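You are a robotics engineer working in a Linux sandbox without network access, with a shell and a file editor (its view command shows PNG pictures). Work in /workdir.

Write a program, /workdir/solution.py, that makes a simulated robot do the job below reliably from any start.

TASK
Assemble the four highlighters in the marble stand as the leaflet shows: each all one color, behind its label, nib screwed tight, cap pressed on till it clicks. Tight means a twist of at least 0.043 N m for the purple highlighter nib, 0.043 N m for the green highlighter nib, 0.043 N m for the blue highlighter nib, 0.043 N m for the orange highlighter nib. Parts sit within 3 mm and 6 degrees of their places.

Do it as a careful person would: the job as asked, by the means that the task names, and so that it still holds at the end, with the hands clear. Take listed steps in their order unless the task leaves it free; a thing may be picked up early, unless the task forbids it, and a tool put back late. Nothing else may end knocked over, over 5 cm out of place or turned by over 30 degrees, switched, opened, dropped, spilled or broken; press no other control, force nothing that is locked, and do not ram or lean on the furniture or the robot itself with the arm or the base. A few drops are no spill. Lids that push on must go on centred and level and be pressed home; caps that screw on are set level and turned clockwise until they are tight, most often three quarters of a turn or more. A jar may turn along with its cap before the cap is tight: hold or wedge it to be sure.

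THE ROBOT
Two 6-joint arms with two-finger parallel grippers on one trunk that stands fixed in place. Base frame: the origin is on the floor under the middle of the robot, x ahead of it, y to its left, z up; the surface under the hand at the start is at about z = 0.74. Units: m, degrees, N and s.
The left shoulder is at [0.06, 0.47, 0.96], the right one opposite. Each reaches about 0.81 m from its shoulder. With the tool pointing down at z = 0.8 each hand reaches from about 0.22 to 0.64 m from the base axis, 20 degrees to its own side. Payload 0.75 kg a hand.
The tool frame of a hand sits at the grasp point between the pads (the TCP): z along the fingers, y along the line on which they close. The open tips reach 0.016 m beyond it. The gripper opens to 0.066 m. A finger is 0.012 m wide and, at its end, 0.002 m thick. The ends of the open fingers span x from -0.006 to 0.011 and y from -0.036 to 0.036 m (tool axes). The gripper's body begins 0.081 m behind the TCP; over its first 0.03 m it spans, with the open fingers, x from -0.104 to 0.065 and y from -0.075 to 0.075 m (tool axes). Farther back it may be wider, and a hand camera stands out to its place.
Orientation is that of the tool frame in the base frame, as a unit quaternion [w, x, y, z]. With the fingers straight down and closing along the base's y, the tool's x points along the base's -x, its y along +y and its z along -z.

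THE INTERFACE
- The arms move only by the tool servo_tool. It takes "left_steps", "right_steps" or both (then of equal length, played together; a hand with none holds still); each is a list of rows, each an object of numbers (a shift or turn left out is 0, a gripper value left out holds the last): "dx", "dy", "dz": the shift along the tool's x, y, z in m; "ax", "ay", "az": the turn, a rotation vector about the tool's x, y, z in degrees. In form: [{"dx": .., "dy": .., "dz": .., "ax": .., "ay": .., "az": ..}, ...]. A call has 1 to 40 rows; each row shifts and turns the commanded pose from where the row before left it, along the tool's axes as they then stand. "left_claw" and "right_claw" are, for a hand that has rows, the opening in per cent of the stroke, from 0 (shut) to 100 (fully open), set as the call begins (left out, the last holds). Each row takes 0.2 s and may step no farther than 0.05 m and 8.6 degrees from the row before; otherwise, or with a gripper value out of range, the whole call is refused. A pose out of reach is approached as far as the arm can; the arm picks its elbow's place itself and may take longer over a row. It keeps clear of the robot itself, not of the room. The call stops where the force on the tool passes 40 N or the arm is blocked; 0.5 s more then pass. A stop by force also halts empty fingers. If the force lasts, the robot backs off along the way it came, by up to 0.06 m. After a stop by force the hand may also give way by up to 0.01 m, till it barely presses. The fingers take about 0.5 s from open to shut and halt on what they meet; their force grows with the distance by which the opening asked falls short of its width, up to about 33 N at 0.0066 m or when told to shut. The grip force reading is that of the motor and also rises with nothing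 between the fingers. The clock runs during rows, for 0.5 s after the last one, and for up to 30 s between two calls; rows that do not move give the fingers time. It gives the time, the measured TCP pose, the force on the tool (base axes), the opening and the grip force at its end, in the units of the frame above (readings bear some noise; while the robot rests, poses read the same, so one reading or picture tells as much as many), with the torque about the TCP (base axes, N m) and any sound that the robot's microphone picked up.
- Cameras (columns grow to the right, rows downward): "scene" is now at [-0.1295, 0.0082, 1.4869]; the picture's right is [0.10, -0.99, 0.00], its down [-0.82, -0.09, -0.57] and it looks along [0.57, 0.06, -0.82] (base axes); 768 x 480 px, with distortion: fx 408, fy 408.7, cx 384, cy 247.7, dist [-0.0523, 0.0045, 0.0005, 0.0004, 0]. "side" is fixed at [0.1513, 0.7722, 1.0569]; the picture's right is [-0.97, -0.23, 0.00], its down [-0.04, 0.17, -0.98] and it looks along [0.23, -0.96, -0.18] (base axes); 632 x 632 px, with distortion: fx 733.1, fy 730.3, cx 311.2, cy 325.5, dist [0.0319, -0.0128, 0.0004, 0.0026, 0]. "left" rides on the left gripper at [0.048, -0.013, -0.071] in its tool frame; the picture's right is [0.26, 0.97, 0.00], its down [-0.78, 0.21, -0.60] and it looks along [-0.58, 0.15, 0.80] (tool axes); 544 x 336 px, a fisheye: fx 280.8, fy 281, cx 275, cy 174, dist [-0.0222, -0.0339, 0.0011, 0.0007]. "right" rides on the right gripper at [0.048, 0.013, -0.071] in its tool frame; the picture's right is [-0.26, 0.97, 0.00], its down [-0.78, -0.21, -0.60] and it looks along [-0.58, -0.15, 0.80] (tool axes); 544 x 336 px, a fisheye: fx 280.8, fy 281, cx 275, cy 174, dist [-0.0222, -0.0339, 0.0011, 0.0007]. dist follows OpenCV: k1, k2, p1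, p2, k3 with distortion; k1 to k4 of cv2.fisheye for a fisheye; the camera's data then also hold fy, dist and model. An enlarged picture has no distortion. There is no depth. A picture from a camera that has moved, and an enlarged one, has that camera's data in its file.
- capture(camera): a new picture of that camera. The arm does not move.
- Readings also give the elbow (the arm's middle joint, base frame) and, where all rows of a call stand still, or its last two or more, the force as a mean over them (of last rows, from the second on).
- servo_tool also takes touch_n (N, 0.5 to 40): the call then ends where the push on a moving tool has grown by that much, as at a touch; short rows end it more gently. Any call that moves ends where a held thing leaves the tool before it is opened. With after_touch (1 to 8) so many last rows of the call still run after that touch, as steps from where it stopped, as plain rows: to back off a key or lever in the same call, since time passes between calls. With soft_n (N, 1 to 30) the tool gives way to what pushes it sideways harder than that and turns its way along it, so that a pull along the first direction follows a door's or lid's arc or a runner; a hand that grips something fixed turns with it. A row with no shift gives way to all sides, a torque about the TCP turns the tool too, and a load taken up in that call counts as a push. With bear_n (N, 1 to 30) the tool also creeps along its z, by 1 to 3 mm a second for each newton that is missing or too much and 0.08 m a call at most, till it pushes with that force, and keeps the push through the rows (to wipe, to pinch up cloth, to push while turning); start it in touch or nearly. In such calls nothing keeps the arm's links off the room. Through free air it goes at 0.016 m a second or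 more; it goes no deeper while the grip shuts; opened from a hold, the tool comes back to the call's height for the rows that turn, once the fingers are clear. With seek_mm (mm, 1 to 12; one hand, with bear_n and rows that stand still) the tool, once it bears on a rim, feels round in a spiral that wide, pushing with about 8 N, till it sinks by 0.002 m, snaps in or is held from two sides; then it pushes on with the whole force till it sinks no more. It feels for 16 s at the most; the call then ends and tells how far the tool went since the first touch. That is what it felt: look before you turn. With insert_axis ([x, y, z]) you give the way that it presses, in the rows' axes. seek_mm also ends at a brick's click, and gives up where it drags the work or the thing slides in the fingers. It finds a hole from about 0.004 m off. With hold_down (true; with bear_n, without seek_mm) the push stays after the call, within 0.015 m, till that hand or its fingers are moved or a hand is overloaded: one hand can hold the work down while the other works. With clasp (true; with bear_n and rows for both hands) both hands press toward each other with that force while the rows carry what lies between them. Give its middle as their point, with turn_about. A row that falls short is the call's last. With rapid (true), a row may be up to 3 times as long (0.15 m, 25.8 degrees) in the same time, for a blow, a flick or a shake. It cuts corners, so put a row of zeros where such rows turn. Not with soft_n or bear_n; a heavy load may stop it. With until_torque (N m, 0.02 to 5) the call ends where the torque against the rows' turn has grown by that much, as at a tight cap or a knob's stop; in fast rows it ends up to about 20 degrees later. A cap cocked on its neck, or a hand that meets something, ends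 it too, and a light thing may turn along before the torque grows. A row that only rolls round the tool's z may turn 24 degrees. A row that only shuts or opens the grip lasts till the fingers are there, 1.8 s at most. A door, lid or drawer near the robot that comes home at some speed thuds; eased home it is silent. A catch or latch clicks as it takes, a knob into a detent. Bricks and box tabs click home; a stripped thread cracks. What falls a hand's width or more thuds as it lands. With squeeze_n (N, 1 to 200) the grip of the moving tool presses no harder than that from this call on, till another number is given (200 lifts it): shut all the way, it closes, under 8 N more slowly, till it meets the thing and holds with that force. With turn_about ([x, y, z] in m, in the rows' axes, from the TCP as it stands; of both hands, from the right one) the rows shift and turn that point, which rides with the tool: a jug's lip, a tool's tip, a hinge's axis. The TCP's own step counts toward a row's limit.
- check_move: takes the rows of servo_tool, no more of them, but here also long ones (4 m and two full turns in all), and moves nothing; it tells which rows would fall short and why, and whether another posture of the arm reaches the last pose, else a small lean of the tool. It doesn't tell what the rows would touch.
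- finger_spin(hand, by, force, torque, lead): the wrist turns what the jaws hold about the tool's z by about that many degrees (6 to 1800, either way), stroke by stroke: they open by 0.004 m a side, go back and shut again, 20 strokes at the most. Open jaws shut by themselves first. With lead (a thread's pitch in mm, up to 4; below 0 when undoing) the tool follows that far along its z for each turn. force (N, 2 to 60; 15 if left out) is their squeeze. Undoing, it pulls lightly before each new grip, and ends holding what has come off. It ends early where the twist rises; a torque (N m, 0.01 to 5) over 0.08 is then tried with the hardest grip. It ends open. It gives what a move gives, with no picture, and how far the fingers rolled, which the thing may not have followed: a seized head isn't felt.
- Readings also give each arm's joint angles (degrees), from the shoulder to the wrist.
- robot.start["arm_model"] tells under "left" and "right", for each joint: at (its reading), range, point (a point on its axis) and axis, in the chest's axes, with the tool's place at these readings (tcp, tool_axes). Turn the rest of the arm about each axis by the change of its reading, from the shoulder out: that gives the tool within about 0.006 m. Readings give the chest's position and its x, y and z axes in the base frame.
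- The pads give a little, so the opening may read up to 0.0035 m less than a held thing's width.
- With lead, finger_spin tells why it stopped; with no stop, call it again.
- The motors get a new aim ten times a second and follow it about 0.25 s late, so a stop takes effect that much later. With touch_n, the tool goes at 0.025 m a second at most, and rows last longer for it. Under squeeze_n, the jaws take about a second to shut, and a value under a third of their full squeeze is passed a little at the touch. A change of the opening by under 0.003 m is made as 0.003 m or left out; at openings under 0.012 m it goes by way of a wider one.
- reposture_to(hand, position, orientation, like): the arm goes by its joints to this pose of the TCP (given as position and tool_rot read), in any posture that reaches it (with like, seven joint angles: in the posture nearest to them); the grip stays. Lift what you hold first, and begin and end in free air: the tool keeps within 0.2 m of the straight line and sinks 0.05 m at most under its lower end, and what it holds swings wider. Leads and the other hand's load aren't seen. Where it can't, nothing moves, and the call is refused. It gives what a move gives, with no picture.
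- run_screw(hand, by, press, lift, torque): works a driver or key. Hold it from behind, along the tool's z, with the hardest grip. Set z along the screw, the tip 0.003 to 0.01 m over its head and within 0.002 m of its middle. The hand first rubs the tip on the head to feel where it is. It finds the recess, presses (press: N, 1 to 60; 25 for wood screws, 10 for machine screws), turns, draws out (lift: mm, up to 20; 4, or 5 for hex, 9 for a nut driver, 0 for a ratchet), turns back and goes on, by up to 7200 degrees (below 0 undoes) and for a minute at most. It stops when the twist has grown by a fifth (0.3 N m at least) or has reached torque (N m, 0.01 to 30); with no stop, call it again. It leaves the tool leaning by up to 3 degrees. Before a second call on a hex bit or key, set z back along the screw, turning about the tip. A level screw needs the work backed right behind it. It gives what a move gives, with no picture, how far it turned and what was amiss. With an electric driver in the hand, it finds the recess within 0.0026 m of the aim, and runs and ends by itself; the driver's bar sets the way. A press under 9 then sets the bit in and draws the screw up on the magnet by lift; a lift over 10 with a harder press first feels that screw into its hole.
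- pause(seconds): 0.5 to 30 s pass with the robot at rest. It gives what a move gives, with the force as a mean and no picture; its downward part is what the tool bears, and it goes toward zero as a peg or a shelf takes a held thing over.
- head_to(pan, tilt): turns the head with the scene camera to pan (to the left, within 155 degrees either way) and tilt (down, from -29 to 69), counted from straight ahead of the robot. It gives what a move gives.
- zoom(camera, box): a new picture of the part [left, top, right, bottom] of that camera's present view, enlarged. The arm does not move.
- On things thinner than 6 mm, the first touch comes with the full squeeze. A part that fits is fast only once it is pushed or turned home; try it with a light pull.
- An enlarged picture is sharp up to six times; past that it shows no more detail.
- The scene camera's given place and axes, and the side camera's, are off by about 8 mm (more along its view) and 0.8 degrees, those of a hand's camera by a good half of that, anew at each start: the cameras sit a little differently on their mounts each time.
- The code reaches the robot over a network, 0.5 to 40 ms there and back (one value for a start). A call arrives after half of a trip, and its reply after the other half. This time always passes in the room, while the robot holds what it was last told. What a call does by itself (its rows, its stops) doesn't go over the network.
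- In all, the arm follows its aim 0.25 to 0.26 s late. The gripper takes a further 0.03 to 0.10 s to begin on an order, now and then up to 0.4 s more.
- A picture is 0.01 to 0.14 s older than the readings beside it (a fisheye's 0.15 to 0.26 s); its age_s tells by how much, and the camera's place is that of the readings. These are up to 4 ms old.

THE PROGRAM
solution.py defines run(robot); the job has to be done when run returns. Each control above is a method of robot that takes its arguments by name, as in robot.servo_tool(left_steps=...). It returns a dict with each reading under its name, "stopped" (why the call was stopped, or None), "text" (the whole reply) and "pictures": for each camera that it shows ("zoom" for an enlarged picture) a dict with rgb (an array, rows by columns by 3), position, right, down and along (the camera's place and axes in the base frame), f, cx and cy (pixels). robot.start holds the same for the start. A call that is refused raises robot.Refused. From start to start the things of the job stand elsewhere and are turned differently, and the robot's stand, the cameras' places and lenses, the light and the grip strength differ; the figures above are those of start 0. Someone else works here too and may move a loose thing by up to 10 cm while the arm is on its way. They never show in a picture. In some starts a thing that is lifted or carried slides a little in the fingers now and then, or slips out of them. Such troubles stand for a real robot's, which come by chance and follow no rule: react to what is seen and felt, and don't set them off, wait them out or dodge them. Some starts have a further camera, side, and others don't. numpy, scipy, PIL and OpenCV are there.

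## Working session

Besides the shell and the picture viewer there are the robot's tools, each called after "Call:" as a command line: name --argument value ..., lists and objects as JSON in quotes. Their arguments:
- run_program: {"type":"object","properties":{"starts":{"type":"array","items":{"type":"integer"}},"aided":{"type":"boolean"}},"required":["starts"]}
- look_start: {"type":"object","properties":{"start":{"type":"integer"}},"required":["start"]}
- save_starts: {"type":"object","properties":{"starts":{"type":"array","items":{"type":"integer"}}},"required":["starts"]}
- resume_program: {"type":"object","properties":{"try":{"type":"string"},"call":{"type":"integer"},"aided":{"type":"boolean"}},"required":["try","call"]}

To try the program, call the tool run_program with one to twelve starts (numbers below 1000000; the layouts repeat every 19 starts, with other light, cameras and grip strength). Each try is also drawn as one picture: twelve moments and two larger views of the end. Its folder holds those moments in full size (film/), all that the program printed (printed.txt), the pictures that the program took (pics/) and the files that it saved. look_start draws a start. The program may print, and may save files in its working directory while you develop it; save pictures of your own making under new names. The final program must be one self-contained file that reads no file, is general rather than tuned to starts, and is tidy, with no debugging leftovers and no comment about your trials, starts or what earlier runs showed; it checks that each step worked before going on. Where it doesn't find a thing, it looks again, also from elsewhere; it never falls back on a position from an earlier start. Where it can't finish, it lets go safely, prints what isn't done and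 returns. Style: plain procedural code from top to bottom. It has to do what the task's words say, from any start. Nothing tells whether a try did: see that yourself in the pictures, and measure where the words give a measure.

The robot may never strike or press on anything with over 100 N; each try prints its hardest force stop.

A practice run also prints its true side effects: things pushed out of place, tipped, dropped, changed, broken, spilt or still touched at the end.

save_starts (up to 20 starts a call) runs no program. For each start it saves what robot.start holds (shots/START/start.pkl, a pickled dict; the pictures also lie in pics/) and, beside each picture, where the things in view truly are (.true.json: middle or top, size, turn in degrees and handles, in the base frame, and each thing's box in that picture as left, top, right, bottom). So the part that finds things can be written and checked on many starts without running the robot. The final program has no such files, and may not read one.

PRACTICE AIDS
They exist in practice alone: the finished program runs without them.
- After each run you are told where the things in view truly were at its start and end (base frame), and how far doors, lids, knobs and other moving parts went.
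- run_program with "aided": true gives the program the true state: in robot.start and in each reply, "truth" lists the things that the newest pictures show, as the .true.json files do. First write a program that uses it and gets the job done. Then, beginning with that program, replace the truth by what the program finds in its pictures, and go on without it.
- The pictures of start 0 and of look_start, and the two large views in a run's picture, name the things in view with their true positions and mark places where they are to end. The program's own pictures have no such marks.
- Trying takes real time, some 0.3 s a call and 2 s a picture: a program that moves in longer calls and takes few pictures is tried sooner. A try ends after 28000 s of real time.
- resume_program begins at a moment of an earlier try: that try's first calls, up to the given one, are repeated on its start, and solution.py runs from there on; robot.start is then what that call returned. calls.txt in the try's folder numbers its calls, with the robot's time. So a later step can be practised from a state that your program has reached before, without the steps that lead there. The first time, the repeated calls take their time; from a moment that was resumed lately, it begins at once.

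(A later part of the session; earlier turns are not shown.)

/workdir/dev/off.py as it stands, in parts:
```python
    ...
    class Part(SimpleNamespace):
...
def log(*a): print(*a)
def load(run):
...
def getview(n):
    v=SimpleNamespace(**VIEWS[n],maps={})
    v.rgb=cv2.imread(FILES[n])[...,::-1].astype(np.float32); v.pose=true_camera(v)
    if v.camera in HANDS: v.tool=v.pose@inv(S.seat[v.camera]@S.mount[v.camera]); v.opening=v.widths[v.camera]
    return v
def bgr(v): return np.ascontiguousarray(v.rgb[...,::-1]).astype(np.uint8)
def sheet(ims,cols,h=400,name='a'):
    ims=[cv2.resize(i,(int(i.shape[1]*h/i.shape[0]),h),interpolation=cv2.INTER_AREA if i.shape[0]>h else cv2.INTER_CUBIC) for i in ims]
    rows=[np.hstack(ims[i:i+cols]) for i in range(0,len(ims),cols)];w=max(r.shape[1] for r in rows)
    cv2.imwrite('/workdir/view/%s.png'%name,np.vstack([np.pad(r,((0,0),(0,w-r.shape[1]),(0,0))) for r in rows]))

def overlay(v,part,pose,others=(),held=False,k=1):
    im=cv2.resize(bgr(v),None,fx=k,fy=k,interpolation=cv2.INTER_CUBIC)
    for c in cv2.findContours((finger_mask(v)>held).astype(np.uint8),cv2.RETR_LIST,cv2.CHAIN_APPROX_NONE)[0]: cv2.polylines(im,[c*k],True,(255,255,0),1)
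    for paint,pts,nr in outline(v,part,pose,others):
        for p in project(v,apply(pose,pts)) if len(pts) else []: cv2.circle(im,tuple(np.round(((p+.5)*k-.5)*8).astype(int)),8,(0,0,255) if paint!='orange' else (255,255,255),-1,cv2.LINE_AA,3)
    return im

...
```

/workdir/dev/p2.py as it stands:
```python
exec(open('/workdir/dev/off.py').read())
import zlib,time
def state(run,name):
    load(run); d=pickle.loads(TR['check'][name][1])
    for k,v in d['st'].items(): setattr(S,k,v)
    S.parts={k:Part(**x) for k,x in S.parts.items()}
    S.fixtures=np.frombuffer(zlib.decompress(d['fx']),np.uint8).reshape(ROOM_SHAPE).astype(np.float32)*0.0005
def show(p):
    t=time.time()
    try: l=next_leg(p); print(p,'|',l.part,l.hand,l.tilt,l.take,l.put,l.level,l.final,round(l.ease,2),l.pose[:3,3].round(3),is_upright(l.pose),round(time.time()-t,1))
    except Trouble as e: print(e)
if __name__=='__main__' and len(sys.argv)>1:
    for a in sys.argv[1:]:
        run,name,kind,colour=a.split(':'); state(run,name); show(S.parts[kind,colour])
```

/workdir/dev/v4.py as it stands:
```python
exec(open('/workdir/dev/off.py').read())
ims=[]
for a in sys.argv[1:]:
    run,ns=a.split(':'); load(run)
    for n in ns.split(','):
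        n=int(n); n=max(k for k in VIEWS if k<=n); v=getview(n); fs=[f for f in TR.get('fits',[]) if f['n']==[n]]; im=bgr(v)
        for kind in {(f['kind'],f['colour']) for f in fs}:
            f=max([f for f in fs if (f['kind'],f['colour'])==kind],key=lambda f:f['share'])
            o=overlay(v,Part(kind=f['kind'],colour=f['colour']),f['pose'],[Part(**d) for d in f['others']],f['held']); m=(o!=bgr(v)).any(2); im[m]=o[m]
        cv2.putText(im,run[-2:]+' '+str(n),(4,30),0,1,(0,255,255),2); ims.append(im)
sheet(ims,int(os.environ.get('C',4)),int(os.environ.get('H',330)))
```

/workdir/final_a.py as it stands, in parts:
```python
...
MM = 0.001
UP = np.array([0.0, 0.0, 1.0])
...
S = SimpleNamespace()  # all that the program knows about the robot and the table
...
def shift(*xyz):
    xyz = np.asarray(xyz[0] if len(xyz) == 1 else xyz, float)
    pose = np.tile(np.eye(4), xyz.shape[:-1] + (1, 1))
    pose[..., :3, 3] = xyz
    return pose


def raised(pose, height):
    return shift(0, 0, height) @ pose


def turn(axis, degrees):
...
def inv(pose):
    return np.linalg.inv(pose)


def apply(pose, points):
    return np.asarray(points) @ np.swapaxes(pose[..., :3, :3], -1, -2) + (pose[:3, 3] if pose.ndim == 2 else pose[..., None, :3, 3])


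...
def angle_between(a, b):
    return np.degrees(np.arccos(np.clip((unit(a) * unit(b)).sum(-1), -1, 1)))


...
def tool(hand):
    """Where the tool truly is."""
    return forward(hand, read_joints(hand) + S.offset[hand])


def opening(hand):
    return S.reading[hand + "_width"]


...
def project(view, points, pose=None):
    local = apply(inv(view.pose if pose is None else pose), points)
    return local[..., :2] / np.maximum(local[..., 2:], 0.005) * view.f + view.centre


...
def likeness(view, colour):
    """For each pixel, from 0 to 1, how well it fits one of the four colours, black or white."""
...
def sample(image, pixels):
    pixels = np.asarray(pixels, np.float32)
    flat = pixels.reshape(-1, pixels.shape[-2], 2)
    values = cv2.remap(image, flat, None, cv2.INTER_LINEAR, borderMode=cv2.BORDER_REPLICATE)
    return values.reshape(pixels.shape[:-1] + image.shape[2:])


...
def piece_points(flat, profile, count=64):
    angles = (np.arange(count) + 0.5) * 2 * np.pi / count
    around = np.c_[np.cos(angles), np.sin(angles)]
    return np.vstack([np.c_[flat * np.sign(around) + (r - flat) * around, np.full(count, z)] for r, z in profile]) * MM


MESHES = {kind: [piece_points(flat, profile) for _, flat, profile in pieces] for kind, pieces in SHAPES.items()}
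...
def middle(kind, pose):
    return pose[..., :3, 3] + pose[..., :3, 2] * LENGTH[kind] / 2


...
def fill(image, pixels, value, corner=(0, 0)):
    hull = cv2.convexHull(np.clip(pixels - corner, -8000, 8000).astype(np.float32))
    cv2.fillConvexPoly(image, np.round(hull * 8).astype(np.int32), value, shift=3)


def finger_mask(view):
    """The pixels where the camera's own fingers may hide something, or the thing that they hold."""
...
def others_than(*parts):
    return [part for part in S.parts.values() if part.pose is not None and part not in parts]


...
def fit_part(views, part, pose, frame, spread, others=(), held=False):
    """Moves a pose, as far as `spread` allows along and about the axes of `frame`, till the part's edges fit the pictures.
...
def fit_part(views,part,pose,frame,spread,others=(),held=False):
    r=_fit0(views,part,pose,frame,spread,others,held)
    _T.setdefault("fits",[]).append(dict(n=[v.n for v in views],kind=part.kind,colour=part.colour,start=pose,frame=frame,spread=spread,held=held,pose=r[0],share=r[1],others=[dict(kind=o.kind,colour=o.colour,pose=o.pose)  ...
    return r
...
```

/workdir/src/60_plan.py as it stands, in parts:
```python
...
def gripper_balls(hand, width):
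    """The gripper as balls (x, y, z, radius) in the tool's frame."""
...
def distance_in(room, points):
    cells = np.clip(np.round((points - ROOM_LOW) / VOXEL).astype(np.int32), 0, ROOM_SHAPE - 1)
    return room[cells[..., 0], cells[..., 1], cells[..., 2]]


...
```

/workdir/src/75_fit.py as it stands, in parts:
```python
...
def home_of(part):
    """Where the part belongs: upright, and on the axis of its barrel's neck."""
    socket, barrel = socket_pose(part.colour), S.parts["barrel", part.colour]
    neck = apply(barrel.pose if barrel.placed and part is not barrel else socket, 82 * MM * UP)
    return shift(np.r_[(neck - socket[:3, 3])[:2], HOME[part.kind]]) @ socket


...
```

```bash
cd /workdir; for s in 95 99 102; do echo == $s; grep -E "DROP|FAKE|TROUBLE|home the .* cartridge" runs/037_start$s/log.txt | cut -c1-130 | head -16; done; grep -E "candidate the (blue|orange) cap" runs/037_start95/log.txt | head -8;  cat > dev/k3.py <<'E'
exec(open('/workdir/dev/off.py').read())
import re
ims=[]
load('037_start95'); L=open(RUN+'/log.txt').read()
n=[int(x) for x in re.findall(r'\[(\d+) \d+s\] TROUBLE the orange cap',L)][0]
ns=[k for k in VIEWS if k>n and VIEWS[k]['camera']=='scene']; ims.append(bgr(getview(ns[1])))
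ims.append(bgr(getview(max(k for k in VIEWS if k<=n))))
load('037_start99'); L=open(RUN+'/log.txt').read()
n=int(re.findall(r'\[(\d+) \d+s\] home the orange cartridge',L)[-1]); ims.append(bgr(getview(n)))
load('037_start102'); L=open(RUN+'/log.txt').read()
n=int(re.findall(r'\[(\d+) \d+s\] DROP',L)[0]); 
for c in TR['calls']:
    if n-1<=c[0]<=n+8: print(c[0],c[1],len(c[2].get('left_steps',[])),c[2].get('left_claw'),c[3]['left_position'],c[3]['left_width'],c[3].get('heard'))
sheet(ims,3,420)
E
python3 dev/k3.py
```

```text
== 95
[92 171s] FAKEMOVE the orange barrel 239 0.035
[103 190s] TROUBLE the orange barrel did not go in 
[215 355s] DROP the green cartridge 0.0 [ 0.386 -0.065  0.774]
[216 357s] TROUBLE dropped 
[257 419s] home the orange cartridge 1.0 0.0 [0. 0.]
[281 448s] home the purple cartridge 1.0 0.0 [0. 0.]
[302 483s] home the blue cartridge 1.0 0.0 [0. 0.]
[320 521s] TROUBLE the green cartridge did not go in 
[373 591s] home the green cartridge 1.0 0.0 [0. 0.]
[865 1386s] DROP the blue cap 0.75 [ 0.516 -0.069  0.899]
[866 1388s] TROUBLE dropped 
[885 1420s] TROUBLE the blue cap does not show in its place 
[959 1525s] TROUBLE the orange cap does not show in its place 
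[977 1555s] TROUBLE the orange cap does not show in its place 
[993 1579s] TROUBLE no grip on the orange cap has room 
[1010 1607s] TROUBLE the blue cap does not show in its place 
== 99
[157 271s] DROP the purple barrel 0.17 [0.325 0.108 0.831]
[158 273s] TROUBLE dropped 
[177 317s] TROUBLE the purple barrel does not show in its place 
[196 360s] TROUBLE the purple barrel does not show in its place 
[215 402s] TROUBLE the purple barrel does not show in its place 
[234 444s] TROUBLE the purple barrel does not show in its place 
[253 486s] TROUBLE the purple barrel does not show in its place 
[294 552s] home the green cartridge 1.0 0.0 [0. 0.]
[302 569s] DROP the orange cartridge 1.0 [ 0.599 -0.007  0.842]
[303 572s] TROUBLE dropped 
[349 641s] home the blue cartridge 1.0 0.0 [0. 0.]
[399 726s] home the orange cartridge 1.0 0.0 [0. 0.]
[475 833s] TROUBLE the fingers missed the blue nib 
[763 1277s] FAKEMOVE the green nib 214 0.045
[765 1281s] TROUBLE the green barrel is not where it was 
[918 1530s] DROP the green cap 0.0 [ 0.405 -0.094  0.764]
== 102
[94 167s] DROP the orange barrel 0.0 [0.292 0.231 0.771]
[95 169s] TROUBLE dropped 
[164 282s] FAKEMOVE the orange barrel 256 0.052
[168 292s] TROUBLE stopped in row 5 (left hand): the force on the tool passed its limit at 41 N (the readings are from after the s
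[195 346s] TROUBLE the orange barrel does not show in its place 
[214 385s] TROUBLE the orange barrel does not show in its place 
[233 424s] TROUBLE the orange barrel does not show in its place 
[252 462s] TROUBLE the orange barrel does not show in its place 
[292 522s] home the blue cartridge 1.0 0.0 [0. 0.]
[315 544s] home the green cartridge 1.0 0.0 [0. 0.]
[338 565s] home the purple cartridge 1.0 0.0 [0. 0.]
[345 576s] DROP the purple nib 0.89 [0.457 0.065 0.856]
[346 578s] TROUBLE dropped 
[428 742s] DROP the green nib 0.9 [0.492 0.296 0.792]
[429 744s] TROUBLE dropped 
[658 1133s] DROP the purple cap 1.0 [0.46  0.067 0.871]
[883 1414s]   candidate the blue cap 0.63 [ 0.558 -0.063  0.751] False
[883 1414s]   candidate the blue cap 0.44 [ 0.534 -0.06   0.787] False
[883 1414s]   candidate the blue cap 0.41 [ 0.609 -0.078  0.751] False
[883 1414s]   candidate the blue cap 0.67 [ 0.504 -0.051  0.787] False
[883 1414s]   candidate the blue cap 0.72 [ 0.489 -0.054  0.787] False
[883 1414s]   candidate the blue cap 0.39 [ 0.546 -0.015  0.787] False
[883 1414s]   candidate the blue cap 0.38 [ 0.537 -0.105  0.751] False
[883 1414s]   candidate the blue cap 0.37 [ 0.57  -0.06   0.751] False
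93 servo_tool 1 0.0 [0.2997, 0.224, 0.8123] 0.021 None
94 servo_tool 3 None [0.2989, 0.225, 0.8454] 0.021 None
95 servo_tool 6 49.92435703479576 [0.2991, 0.2244, 0.8464] 0.033 None
96 servo_tool 1 0.0 [0.2994, 0.2242, 0.8468] 0.0 None
97 servo_tool 1 45.3857791225416 [0.2996, 0.2235, 0.8473] 0.03 None
98 servo_tool 4 None [0.2983, 0.2233, 0.9017] 0.03 None
99 servo_tool 0 None [0.2985, 0.2232, 0.9028] 0.03 None
100 servo_tool 21 100.0 [0.3069, 0.432, 1.0227] 0.066 None
```

View /workdir/view/a.png

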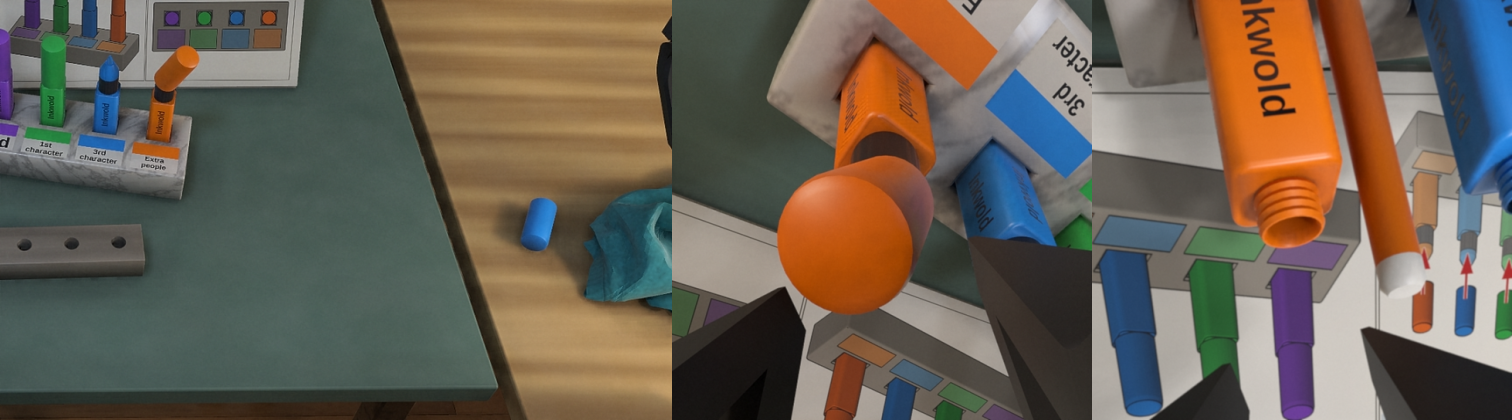

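```bash
cd /workdir; grep -A40 "LEG the orange cap" runs/037_start95/log.txt | head -34 | cut -c1-220; cat > dev/k4.py <<'E'
exec(open('/workdir/dev/off.py').read())
load('037_start95')
for c in TR['calls']:
    if 944<=c[0]<=959:
        h='right' if 'right_steps' in c[2] or c[2].get('hand')=='right' else 'left'
        print(c[0],c[1],h,len(c[2].get(h+'_steps',[])),c[2].get(h+'_claw'),c[3][h+'_position'],c[3][h+'_contact_force'],c[3][h+'_width'])
print([n for n in VIEWS if 925<n<960])
E
python3 dev/k4.py
```

```text
[931 1487s] LEG the orange cap right tilt 15.0 take 345.0 put 142.5 level 1.0 final True ease 1.13 [ 0.507 -0.11   0.826] True
[934 1496s] check cap orange 0.96 [ 0.3 -0.2 -0.2] 0.4
[937 1499s]   take miss [-0.3 -0.3 -0.1]
[941 1505s] held cap 0.8 [0.8 0.3 8.7] was [ 1.5 -0.   8.8] [-0.1  0.5  0. ] width 0.0215
[941 1505s] stack the orange nib 0.5 [ 2.5 -1.7 81.6]
[952 1514s]   aim [-1.3  1.9  5.4]
[953 1515s]   feel [-1.   2.1  3.8] [-5.8, -7.3, 10.0]
[954 1516s]   feel [-1.9  1.8  3.5] [-3.4, -5.1, 13.5]
[955 1521s] TEXT servo_tool stopped in row 3 (right hand): it sank and bears again, or is held from two sides; the commanded pose is now the measured one []
[956 1522s]   sought [ 0.5  0.1 13.1]
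[959 1525s] stack the orange barrel 0.87 [-0.4 -1.1 81.9]
[959 1525s] home the orange cap 0.0 0.0 [ 0. -0.]
[959 1525s] TROUBLE the orange cap does not show in its place 
[963 1531s] stand scene 159 0.5
[975 1549s]   candidate the blue cap 0.73 [ 0.549 -0.063  0.751] False
[975 1549s]   candidate the blue cap 0.68 [ 0.561 -0.06   0.751] False
[975 1549s]   candidate the blue cap 0.48 [ 0.585 -0.066  0.764] True
[975 1549s]   candidate the blue cap 0.48 [ 0.534 -0.06   0.787] False
[975 1549s]   candidate the blue cap 0.71 [ 0.503 -0.051  0.787] False
[975 1549s]   candidate the blue cap 0.74 [ 0.489 -0.054  0.787] False
[975 1549s]   candidate the blue cap 0.39 [ 0.555 -0.06   0.764] True
[975 1549s]   candidate the blue cap 0.36 [ 0.567 -0.072  0.751] False
[975 1549s]   candidate the orange cap 0.44 [0.612 0.369 0.751] False
[975 1549s]   candidate the orange cap 0.8 [0.388 0.352 0.764] True
[975 1549s]   candidate the orange cap 0.73 [ 0.48  -0.105  0.787] False
[975 1549s]   candidate the orange cap 0.4 [0.415 0.321 0.751] False
[975 1549s]   candidate the orange cap 0.38 [0.6   0.366 0.751] False
[975 1549s]   candidate the orange cap 0.37 [0.516 0.393 0.751] False
[975 1549s]   candidate the orange cap 0.37 [0.384 0.311 0.764] True
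[975 1549s]   candidate the orange cap 0.36 [0.438 0.369 0.764] True
[975 1549s] found the blue cap 0.73 0.0 [ 0.5491 -0.063   0.7514] False
[975 1549s] CHECKPOINT orange_cap_1 975
[977 1555s] stack the orange barrel 0.71 [-0.  -1.2 81.8]
[977 1555s] home the orange cap 0.0 -0.7 [ 0.  -0.1]
944 servo_tool right 1 None [0.5056, -0.1206, 0.9035] [-5.4, -6.1, 18.0] 0.0215
945 servo_tool right 1 None [0.5055, -0.1212, 0.9029] [-0.9, -4.2, 21.1] 0.0213
946 servo_tool right 1 None [0.5051, -0.1213, 0.9022] [0.2, -5.9, 23.8] 0.0213
947 servo_tool right 1 None [0.5046, -0.1214, 0.896] [-4.0, -8.3, 22.6] 0.022
948 servo_tool right 1 None [0.503, -0.1222, 0.8864] [0.7, -7.4, 24.6] 0.0213
949 servo_tool right 1 None [0.5031, -0.1217, 0.8863] [-9.9, -15.8, 21.8] 0.0213
950 servo_tool right 1 None [0.5042, -0.1211, 0.8857] [-15.0, -21.8, 20.4] 0.0213
951 servo_tool right 1 None [0.5046, -0.1206, 0.8847] [0.2, -9.5, 24.6] 0.0215
952 servo_tool right 1 None [0.5046, -0.121, 0.8847] [-3.4, -4.7, 10.5] 0.021
953 servo_tool right 1 None [0.5044, -0.1212, 0.8846] [-5.8, -7.3, 10.0] 0.021
954 servo_tool right 1 None [0.5051, -0.1209, 0.8849] [-3.4, -5.1, 13.5] 0.021
955 servo_tool right 3 None [0.5033, -0.119, 0.8753] [-4.0, -2.7, 2.2] 0.021
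956 reposture_to right 0 None [0.503, -0.1193, 0.8754] [-4.4, -4.1, 0.1] 0.021
957 servo_tool right 1 54.00907715582451 [0.5028, -0.1193, 0.8754] [-3.3, -2.1, -1.3] 0.035
958 servo_tool right 5 None [0.5019, -0.1196, 0.8973] [0.1, 0.4, -4.7] 0.035
[931, 934, 941, 959]
```

```bash
cd /workdir; C=3 H=450 python3 dev/v4.py 037_start95:941,959; grep -h "stack the .* nib" runs/03[1267]*/log.txt | awk '{print $7}' | sort -n | head -24 | tr '\n' ' '; echo;  grep -h "stack the .* nib" runs/03[1267]*/log.txt | wc -l; grep "stack the .* nib" runs/03[1267]*/log.txt | awk '$7<0.62' | cut -c6-110; grep -h "stack the orange" runs/037_start95/log.txt;  grep -h "home the orange nib" runs/037_start95/log.txt
```

```text
0.5 0.71 0.76 0.76 0.77 0.79 0.8 0.82 0.82 0.84 0.84 0.84 0.85 0.85 0.85 0.86 0.87 0.87 0.88 0.88 0.88 0.89 0.89 0.89 
110
037_start95/log.txt:[941 1505s] stack the orange nib 0.5 [ 2.5 -1.7 81.6]
[243 407s] stack the orange barrel 0.91 [-0.2 -0.9 81.9]
[257 419s] stack the orange barrel 0.74 [-0.2 -0.9 81.9]
[382 604s] stack the orange barrel 0.75 [ 0.2 -0.7 81.9]
[396 617s] stack the orange barrel 0.77 [-0.3 -0.9 81.9]
[398 622s] stack the orange barrel 0.65 [ 0.4 -0.8 81.9]
[450 730s] stack the orange barrel 0.92 [-0.1 -0.8 81.9]
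[941 1505s] stack the orange nib 0.5 [ 2.5 -1.7 81.6]
[959 1525s] stack the orange barrel 0.87 [-0.4 -1.1 81.9]
[977 1555s] stack the orange barrel 0.71 [-0.  -1.2 81.8]
[1046 1667s] stack the orange barrel 0.76 [ 0.1 -1.3 81.8]
[1064 1697s] stack the orange barrel 0.76 [-0.1 -1.1 81.8]
[1082 1727s] stack the orange barrel 0.76 [-0.  -1.2 81.8]
[396 617s] home the orange nib 1.0 5.7 [-0.2  0. ]
[450 730s] home the orange nib 0.61 -0.4 [-0.1 -0.1]
```

View /workdir/view/a.png

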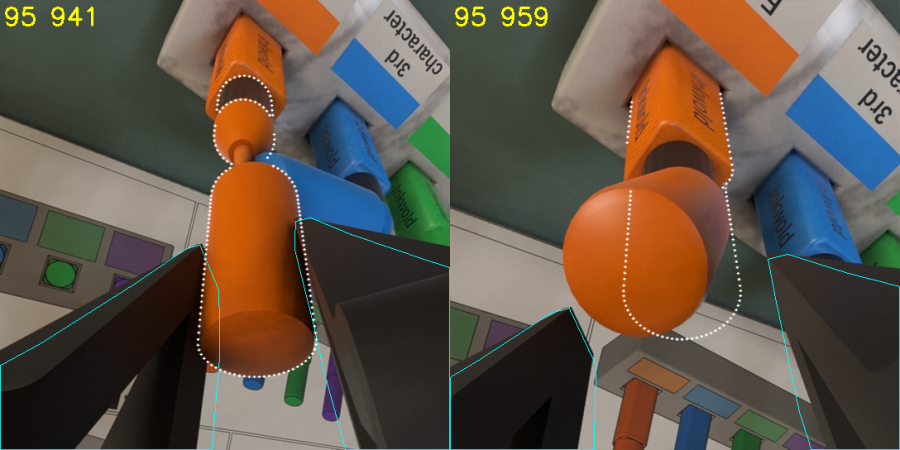

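```bash
cd /workdir; cat > dev/k5.py <<'E'
exec(open('/workdir/dev/off.py').read())
import re
def barrel_at(n,colour):
    f=[f for f in TR['fits'] if f['n']==[n] and f['kind']=='barrel' and f['colour']==colour]
    return max(f,key=lambda f:f['share'])
out=[]
for d in sorted(glob.glob('/workdir/runs/03[67]*'))+['/workdir/runs/035_start60']:
    load(os.path.basename(d)); L=open(RUN+'/log.txt').read(); row=[]
    for n,c,h in re.findall(r'\[(\d+) \d+s\] home the (\w+) cartridge \S+ (\S+)',L):
        n=int(n); v=getview(n); f=barrel_at(n,c); b=S.parts['barrel',c]; b.pose=f['pose']; b.placed=True
        sock=shift(np.r_[(apply(b.pose,82*MM*UP))[:2],b.pose[2,3]+26*MM]); p=Part('cartridge',c)
        pose=raised(sock,float(h)*MM)
        fp,share=fit_part([v],p,pose,np.eye(4),(.7,.7,1.5,.5,.5,.1),[b])
        top=apply(pose,[[x*MM,y*MM,73*MM] for x in (-2,0,2) for y in (-2,0,2)])
        w=sample(likeness(v,'white'),project(v,top)).mean()
        row.append('%d:%.2f/%.2f/%.1f'%(n,share,w,(fp-pose)[2,3]/MM))
    print(d[-11:],*row)
E
python3 dev/k5.py; cat > dev/k6.py <<'E'
exec(open('/workdir/dev/off.py').read())
load('037_start95'); ims=[]
for n,c in ((885,'blue'),(959,'orange'),(977,'orange'),(1046,'orange')):
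    v=getview(n); p=Part('cap',c); b=S.parts['barrel',c]; home=home_of(p)
    strays=[raised(home,28*MM)@turn('z',y)@turn('y',35) for y in range(0,360,30)]
    r=[fit_part([v],p,s,np.eye(4),(2,2,3,6,6,.1),[b]) for s in strays]; pose,share=max(r,key=lambda x:x[1])
    print(n,[round(x[1],2) for x in r],(pose-home)[:3,3]/MM,angle_between(pose[:3,2],UP)); ims.append(overlay(v,p,pose,[b]))
sheet(ims,4,400)
E
python3 dev/k6.py
```

```text
036_start66 190:0.33/1.00/0.2 214:0.30/1.00/0.7 237:0.00/1.00/0.0 261:0.23/0.97/0.0
036_start67 175:0.33/0.74/0.0 199:0.03/0.79/-0.1 220:0.00/0.77/0.0 241:0.33/0.91/0.3
036_start69 191:0.39/0.95/0.7 214:0.43/0.89/0.8 239:0.00/0.79/-0.5 263:0.00/0.80/0.0
036_start71 200:0.37/1.00/0.5 220:0.33/0.93/0.1 241:0.30/1.00/-0.1 265:0.33/0.93/0.7
036_start72 175:0.33/0.28/-0.0 201:0.43/0.66/0.8 225:0.00/1.00/0.0 249:0.30/0.46/0.1
036_start80 200:0.45/0.95/-0.2 226:0.41/0.77/0.0 248:0.00/1.00/-0.6 270:0.63/1.00/-0.1
036_start82 186:0.30/0.98/-0.5 209:0.00/1.00/0.2 230:0.37/1.00/0.0 255:0.30/0.99/-0.6
036_start83 180:0.40/0.63/-0.1 205:0.45/1.00/0.1 227:0.13/0.94/-0.2 252:0.33/0.96/-0.3
036_start94 202:0.37/1.00/-0.1 229:0.44/0.92/-0.5 253:0.46/1.00/0.1 278:0.44/1.00/0.2
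37_start101 256:0.37/1.00/-0.2 277:0.33/1.00/-0.1 300:0.00/1.00/0.4 322:0.37/1.00/0.2
37_start102 292:0.27/0.99/0.2 315:0.40/0.43/0.3 338:0.40/0.43/-0.3
037_start95 257:0.33/0.83/0.5 281:0.00/0.80/-0.2 302:0.39/0.91/-0.4 373:0.00/0.89/0.0
037_start96 245:0.00/0.82/-0.0 267:0.00/0.93/0.0 289:0.29/0.62/0.2 312:0.37/0.24/-0.7
037_start97 217:0.33/0.50/-0.5 241:0.33/0.79/-0.1 263:0.17/0.66/-0.2 290:0.03/0.93/0.0
037_start98 244:0.37/1.00/0.5 269:0.50/0.76/-0.0 291:0.37/0.89/0.1 313:0.37/1.00/-0.3
037_start99 294:0.50/0.41/-0.1 349:0.60/0.91/-0.2 399:0.00/0.30/0.0
035_start60 325:0.33/1.00/0.2 328:0.00/0.73/0.2 383:0.00/1.00/0.0 385:0.00/0.92/-0.5 408:0.00/0.00/0.0 448:0.00/0.00/0.0 466:0.00/0.00/0.0
885 [np.float64(0.22), np.float64(0.22), 0.0, 0.0, 0.0, 0.0, 0.0, 0.0, 0.0, 0.0, 0.0, np.float64(0.27)] [-2.0712 -3.9352 25.59  ] 28.616821891571874
959 [np.float64(0.16), 0.0, 0.0, np.float64(0.28), 0.0, 0.0, 0.0, 0.0, 0.0, 0.0, 0.0, np.float64(0.7)] [ 0.8196 -0.058  21.1991] 25.71287210541202
977 [np.float64(0.17), np.float64(0.26), np.float64(0.21), 0.0, 0.0, 0.0, 0.0, 0.0, 0.0, 0.0, 0.0, np.float64(0.87)] [-0.5961  0.2369 21.014 ] 24.873059389998907
1046 [0.0, np.float64(0.28), np.float64(0.2), 0.0, 0.0, 0.0, 0.0, 0.0, 0.0, 0.0, 0.0, np.float64(0.86)] [-0.8251  0.093  21.1637] 24.897127210943463
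```

View /workdir/view/a.png

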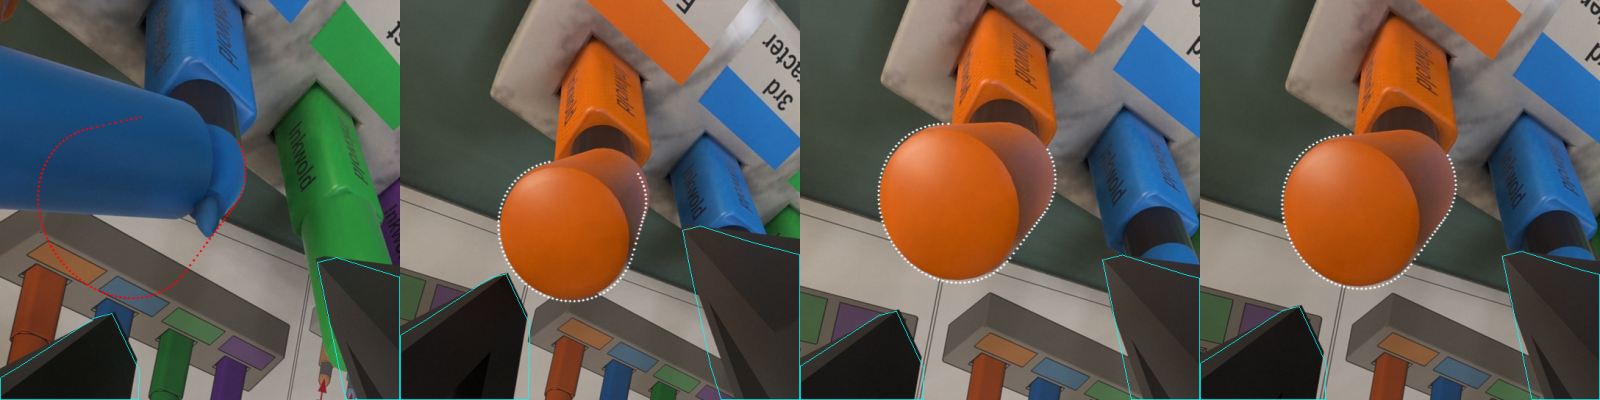

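```bash
cd /workdir; cat > dev/k5.py <<'E'
exec(open('/workdir/dev/off.py').read())
import re
def barrel_at(n,colour):
    f=[f for f in TR['fits'] if f['n']==[n] and f['kind']=='barrel' and f['colour']==colour]
    return max(f,key=lambda f:f['share'])
def shows_cartridge(view, pose, barrel):
    empty = np.zeros(view.rgb.shape[:2], np.uint8)
    for mesh in MESHES["barrel"]:
        fill(empty, project(view, apply(barrel.pose, mesh)), 1)
    full = empty.copy()
    fill(full, project(view, apply(pose, piece_points(0, [(4.5, 60), (4.5, 68.2)]))), 1)
    fill(full, project(view, apply(pose, MESHES["cartridge"][2])), 0)
    telling = binary_opening(full != empty, np.ones((3, 3))) & (finger_mask(view) == 0)
    sc=view.f*MM/np.linalg.norm(pose[:3,3]+.07*UP-view.pose[:3,3])
    return np.mean(abs(likeness(view, barrel.colour) - empty)[telling]), telling.sum()/sc**2
P=[];N=[]
for d in sorted(glob.glob('/workdir/runs/03[267]*'))+['/workdir/runs/035_start60']:
    load(os.path.basename(d)); L=open(RUN+'/log.txt').read(); row=[]
    for n,c,k,h in re.findall(r'\[(\d+) \d+s\] home the (\w+) (cartridge|barrel) \S+ (\S+)',L):
        n=int(n); v=getview(n); f=barrel_at(n,c); b=S.parts['barrel',c]; b.pose=f['pose']; b.placed=True
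        if f['share']<.45: continue
        sock=shift(np.r_[(apply(b.pose,82*MM*UP))[:2],b.pose[2,3]+26*MM])
        s,a=shows_cartridge(v,raised(sock,float(h)*MM*(k=='cartridge')),b)
        (P if k=='cartridge' else N).append((round(float(s),2),round(a),d[-11:],n))
print(len(P),sorted(P)[:14]); print(len(N),sorted(N)[::-1][:10]); print(sorted(x[1] for x in P+N)[:10])
E
python3 dev/k5.py
```

```text
105 [(0.0, 32, '037_start99', 399), (0.0, 39, '035_start60', 466), (0.0, 46, '035_start60', 448), (0.0, 50, '035_start60', 385), (0.0, 64, '035_start60', 408), (0.06, 9, '035_start60', 328), (0.35, 7, '032_start55', 255), (0.39, 15, '032_start56', 260), (0.45, 8, '032_start41', 228), (0.46, 6, '032_start50', 206), (0.48, 8, '036_start94', 229), (0.51, 6, '032_start49', 175), (0.53, 11, '036_start80', 200), (0.59, 7, '035_start60', 383)]
102 [(0.42, 42, '036_start71', 87), (0.35, 38, '037_start95', 159), (0.26, 43, '032_start55', 85), (0.22, 9, '032_start40', 111), (0.2, 12, '032_start50', 112), (0.18, 11, '032_start47', 115), (0.16, 51, '037_start95', 84), (0.16, 21, '036_start69', 116), (0.16, 13, '37_start101', 111), (0.16, 11, '032_start47', 163)]
[6, 6, 6, 6, 6, 6, 6, 6, 6, 6]
```

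```bash
cd /workdir; grep -n -A22 "FAKEMOVE" runs/037_start102/log.txt | cut -c1-170 | grep -v candidate | head -14; grep "LEG the orange barrel" runs/037_start102/log.txt | cut -c1-170; cat > dev/k4.py <<'E'
exec(open('/workdir/dev/off.py').read())
load('037_start102')
for c in TR['calls']:
    if 163<=c[0]<=180:
        h='right' if 'right_steps' in c[2] or c[2].get('hand')=='right' else 'left'
        print(c[0],c[1],h,len(c[2].get(h+'_steps',[])),c[2].get(h+'_claw'),c[3][h+'_position'],c[3][h+'_contact_force'],c[3][h+'_width'],c[3].get('heard'))
E
python3 dev/k4.py; grep -B6 -A2 "force on the tool" runs/037_start97/log.txt | cut -c1-170 | head -12; grep -B3 "something keeps" runs/037_start101/log.txt | cut -c1-170; grep -B8 "fingers missed" runs/037_start99/log.txt | cut -c1-170
```

```text
86:[164 282s] FAKEMOVE the orange barrel 256 0.052
87-[166 289s] held barrel 0.45 [0.  0.5 6.4] was [ 1.5 -0.   8.2] [ 0.9 -8.1 -0.3] width 0.022
88-[167 292s] TEXT servo_tool stopped in row 5 (left hand): the force on the tool passed its limit at 41 N (the readings are from after the stop); the commanded pose is n
89-[168 292s] TROUBLE stopped in row 5 (left hand): the force on the tool passed its limit at 41 N (the readings are from after the stop); the commanded pose is now the m
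90-[171 301s] held barrel 0.42 [1.  0.6 4.5] was [0.  0.5 6.4] [ 0.6 -1.3  0. ] width 0.021
91-[181 312s] stand scene 86 54.2
101-[193 330s] found the purple cartridge 1.83 0.94 [0.3654 0.123  0.7804] True
102-[193 330s] found the green cartridge 1.52 0.81 [0.3769 0.04   0.7805] True
103-[193 330s] found the blue cartridge 1.88 0.98 [0.3595 0.1646 0.7807] True
104-[193 330s] found the orange cartridge 1.67 0.89 [0.3711 0.0815 0.7804] True
105-[193 330s] found the purple nib 1.57 0.84 [ 0.4447 -0.0191  0.759 ] True
106-[193 330s] found the green nib 1.26 0.79 [ 0.4043 -0.065   0.7479] False
107-[193 330s] found the blue nib 1.61 0.9 [ 0.5136 -0.0157  0.7474] False
108-[193 330s] found the orange nib 1.47 0.78 [ 0.4131 -0.1136  0.7591] True
[87 157s] LEG the orange barrel left tilt 15.0 take 180.0 put 270.0 level 1.0 final True ease 1.08 [0.489 0.22  0.746] True
[157 270s] LEG the orange barrel left tilt 15.0 take 0.0 put 180.0 level 1.0 final True ease 1.08 [0.489 0.22  0.746] True
163 servo_tool left 1 0.0 [0.2876, 0.2209, 0.8073] [-1.8, 1.8, 5.4] 0.021 None
164 servo_tool left 3 None [0.2861, 0.222, 0.8375] [-1.4, 0.6, -4.8] 0.021 None
165 servo_tool left 36 None [0.4959, 0.1578, 0.9061] [4.3, -0.7, 33.5] 0.022 None
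167 servo_tool left 5 None [0.4925, 0.1555, 0.8804] [4.2, -2.7, 5.9] 0.0213 None
168 reposture_to left 0 None [0.4937, 0.1552, 0.8808] [6.0, -3.8, 5.4] 0.0213 None
169 servo_tool left 1 0.0 [0.4937, 0.1553, 0.8808] [6.0, -4.3, 4.3] 0.0213 None
170 servo_tool left 36 None [0.289, 0.2194, 0.8489] [2.1, -1.8, 3.0] 0.021 None
172 servo_tool left 4 None [0.2933, 0.2195, 0.8148] [2.8, -1.6, 3.0] 0.021 None
173 servo_tool left 1 None [0.2936, 0.2217, 0.809] [2.0, -2.1, 3.1] 0.021 None
174 servo_tool left 1 None [0.2935, 0.2212, 0.805] [-2.0, 4.0, 2.8] 0.021 None
175 servo_tool left 1 49.92435703479576 [0.2933, 0.2208, 0.8048] [-2.5, 4.0, 1.3] 0.033 None
176 servo_tool left 7 None [0.2887, 0.2202, 0.8965] [-1.0, 1.1, -5.2] 0.033 thud, thud
177 servo_tool right 1 100.0 [0.2999, -0.4452, 1.0241] [0.6, -0.3, -0.6] 0.066 None
178 servo_tool left 19 100.0 [0.3072, 0.4309, 1.0187] [4.0, -1.6, 4.1] 0.066 None
[140 251s] check barrel orange 1.0 [-0.5 -0.2 -0.3] 0.2
[143 254s]   take miss [0.6 0.7 0.9]
[145 256s] DROP the orange barrel 0.0 [0.298 0.109 0.765]
[146 258s] TROUBLE dropped 
[150 262s] held barrel 0.61 [ 8.1 -1.1 20.9] was [-0.8 -0.   8.3] [ 0.7 -0.4 -0.1] width 0.0123
[150 262s] TROUBLE the orange barrel does not sit in the fingers as it should 
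[154 266s] TEXT servo_tool stopped in row 2 (right hand): the force on the tool passed its limit at 44 N (the readings are from after the stop); the commanded pose is now
[155 267s] TROUBLE stopped in row 2 (right hand): the force on the tool passed its limit at 44 N (the readings are from after the stop); the commanded pose is now the mea
[159 275s] stand scene 160 0.0
[171 292s]   candidate the orange barrel 1.65 [0.302 0.112 0.783] True
[529 833s] LEG the blue nib right tilt 45.0 take 37.5 put 330.0 level 1.0 final False ease 0.41 [ 0.417 -0.105  0.74 ] True
[532 844s] check nib blue 1.0 [-0.2  0.9 -0.1] 0.1
[539 850s]   take miss [ -0.7  -1.1 -10.3]
[539 850s] TROUBLE something keeps the fingers from the blue nib 
--
[655 1065s] LEG the blue nib right tilt 52.5 take 60.0 put 315.0 level 1.0 final False ease 0.33 [ 0.345 -0.105  0.74 ] True
[658 1075s] check nib blue 0.96 [-0.5  1.  -0.1] 0.2
[666 1083s]   take miss [ -3.6  -2.9 -21.4]
[666 1083s] TROUBLE something keeps the fingers from the blue nib 
[453 800s]   stroke 270.0 0.02 0.0173 [1.2 1.6 1. ] [-13.0, 7.4, 2.8]
[457 806s]   regrip [ 0.6 -2.1  1.5]
[459 809s]   stroke 330.0 -0.002 0.0173 [-0.1  1.1  1.7] [-13.6, 6.3, 1.9]
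[462 814s]   regrip [-0.7 -0.1 -0.5]
[464 818s]   stroke 390.0 -0.026 0.017 [ 0.3  2.5 -0.4] [-12.6, 5.9, 1.5]
[468 823s]   regrip [-0.4 -0.7  2.6]
[470 826s]   stroke 450.0 -0.072 0.0173 [1.1 0.7 3.2] [-11.3, 6.3, 0.1]
[474 832s]   regrip [ 2.3 -1.   4.4]
[475 833s] TROUBLE the fingers missed the blue nib 
```

```bash
cd /workdir; cat > solution.py <<'E'
def run(robot):
    robot.capture(camera="scene")
    robot.zoom(camera="scene", box=[300, 60, 560, 230])
    for c in ("right", "side"):
        try: robot.capture(camera=c)
        except robot.Refused as e: print(e)
E
grep -E "^(537|538|539|665|666)\b" runs/037_start101/calls.txt | cut -c1-100; head -3 runs/037_start101/calls.txt | cut -c1-150
```

```text
537 848.2 s servo_tool
538 849.0 s servo_tool
539 849.7 s servo_tool
665 1082.5 s servo_tool
666 1083.4 s servo_tool
1 0.8 s reposture_to
2 1.5 s reposture_to
3 5.0 s servo_tool
```

Call:
resume_program --try "037_start101" --call 538

```text
start 101: the program ran to its end; ended at 849 s after 4 calls; force stops 0; side effects: hl cap green is still touched; picture: runs/038_start101/film.png
truly, at the start (base frame, m): marble desk stand middle [0.549, 0.154, 0.758], turned 105.0 degrees; purple highlighter barrel middle [0.375, 0.272, 0.783], turned 101.0 degrees; purple ink cartridge middle [0.401, 0.163, 0.782], turned -91.0 degrees; green highlighter barrel middle [0.373, 0.337, 0.783], turned 97.0 degrees; green ink cartridge middle [0.399, 0.079, 0.782], turned -91.0 degrees; blue highlighter barrel middle [0.597, 0.346, 0.783], turned 166.0 degrees; blue ink cartridge middle [0.402, 0.205, 0.782], turned -91.0 degrees; orange highlighter barrel middle [0.338, 0.203, 0.783], turned -109.0 degrees; orange ink cartridge middle [0.4, 0.121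, 0.782], turned -91.0 degrees; purple highlighter nib middle [0.416, -0.038, 0.761], turned -124.0 degrees; purple barrel cap middle [0.617, -0.132, 0.764], turned -118.0 degrees; green highlighter nib middle [0.595, -0.039, 0.761], turned -113.0 degrees; green barrel cap middle [0.52, -0.014, 0.764], turned -115.0 degrees; blue highlighter nib middle [0.595, 0.008, 0.761], turned -72.0 degrees; blue barrel cap middle [0.435, -0.173, 0.764], turned -104.0 degrees; orange highlighter nib middle [0.364, -0.001, 0.749], turned -63.0 degrees
truly, at the end (base frame, m): marble desk stand middle [0.549, 0.154, 0.758], turned 105.0 degrees; purple highlighter barrel middle [0.556, 0.075, 0.791], turned 103.0 degrees; purple ink cartridge middle [0.556, 0.075, 0.811], turned -49.0 degrees; green highlighter barrel middle [0.543, 0.125, 0.791], turned 102.0 degrees; green ink cartridge middle [0.543, 0.124, 0.811], turned -60.0 degrees; blue highlighter barrel middle [0.529, 0.175, 0.791], turned 105.0 degrees; blue ink cartridge middle [0.529, 0.175, 0.811], turned -135.0 degrees; orange highlighter barrel middle [0.515, 0.226, 0.791], turned 105.0 degrees; orange ink cartridge middle [0.516, 0.225, 0.811], turned -82.0 degrees; purple highlighter nib middle [0.556, 0.075, 0.847], turned -118.0 degrees; purple barrel cap middle [0.617, -0.132, 0.764], turned -118.0 degrees; green highlighter nib middle [0.543, 0.125, 0.847], turned -156.0 degrees; green barrel cap middle [0.521, -0.013, 0.764], turned -115.0 degrees; blue highlighter nib middle [0.595, 0.008, 0.761], turned -72.0 degrees; blue barrel cap middle [0.435, -0.173, 0.764], turned -104.0 degrees; orange highlighter nib middle [0.364, -0.001, 0.749], turned -63.0 degrees
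```

```bash
cd /workdir; ls runs/038_start101/pics; cat > dev/k7.py <<'E'
import sys; sys.argv=sys.argv[:1]
exec(open('/workdir/dev/p2.py').read())
for run,n,caps in (('037_start101',538,[(.52,-.014)]),('037_start101',665,[(.52,-.014)]),('035_start64',426,[])):
    load(run); c=[c for c in TR['calls'] if c[0]==n][0]; S.reading=c[3]; T=tool('right')
    ck=max([k for k,v in TR['check'].items() if v[0]<=n],key=lambda k:TR['check'][k][0]); state(run,ck)
    balls=gripper_balls('right',opening('right')); W=apply(T,balls[:,:3])
    for p in others_than():
        pts=np.vstack([apply(p.pose,m) for m in MESHES[p.kind]]); d=np.linalg.norm(pts[:,None]-W,axis=2)-balls[:,3]
        i,j=np.unravel_index(d.argmin(),d.shape)
        if d.min()<.03: print(run,n,p,middle(p.kind,p.pose).round(3),'gap',(d.min()/MM).round(1),'point in tool',(apply(inv(T),pts[i])/MM).round(0),'ball',(balls[j]/MM).round(0))
    d=distance_in(S.fixtures,W)-balls[:,3]; print(' fixtures',(d.min()/MM).round(1),(balls[d.argmin()]/MM).round(0))
E
python3 dev/k7.py; python3 -c "
import cv2,glob,numpy as np
ims=[cv2.imread(f) for f in sorted(glob.glob('/workdir/runs/038_start101/pics/*.png'))[-3:]]
ims=[cv2.resize(i,(int(i.shape[1]*420/i.shape[0]),420)) for i in ims]; cv2.imwrite('/workdir/view/a.png',np.hstack(ims))"
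```

```text
590_scene.json
590_scene.png
591_zoom.json
591_zoom.png
592_right.json
592_right.png
593_side.json
593_side.png
037_start101 538 the blue nib [0.594 0.011 0.76 ] gap 5.9 point in tool [  9. -10.  11.] ball [  9. -15.   9.   0.]
037_start101 538 the green cap [ 0.519 -0.012  0.763] gap 4.9 point in tool [ 45.  22. -66.] ball [ 54.  14. -80.  13.]
 fixtures 20.0 [-10.  24.   0.   0.]
037_start101 665 the blue nib [0.594 0.01  0.76 ] gap 6.2 point in tool [12. 10. 16.] ball [ 8. 15. 16.  0.]
037_start101 665 the green cap [ 0.519 -0.012  0.763] gap 8.5 point in tool [ 28.  43. -44.] ball [ 23.  37. -46.   0.]
 fixtures 22.0 [   0.    0. -150.   38.]
035_start64 426 the purple barrel [0.457 0.066 0.789] gap 2.3 point in tool [  3.  77. -83.] ball [  0.  58. -86.  17.]
035_start64 426 the purple cartridge [0.457 0.066 0.809] gap 11.4 point in tool [-15.  82. -89.] ball [  0.  58. -86.  17.]
035_start64 426 the purple nib [ 0.444 -0.02   0.759] gap 14.1 point in tool [ 43.   1. -59.] ball [ 54.  14. -80.  13.]
035_start64 426 the blue nib [ 0.513 -0.016  0.747] gap 6.6 point in tool [  9. -10.  12.] ball [  9. -16.   9.   0.]
 fixtures 12.5 [ 16.  36. -33.   0.]
```

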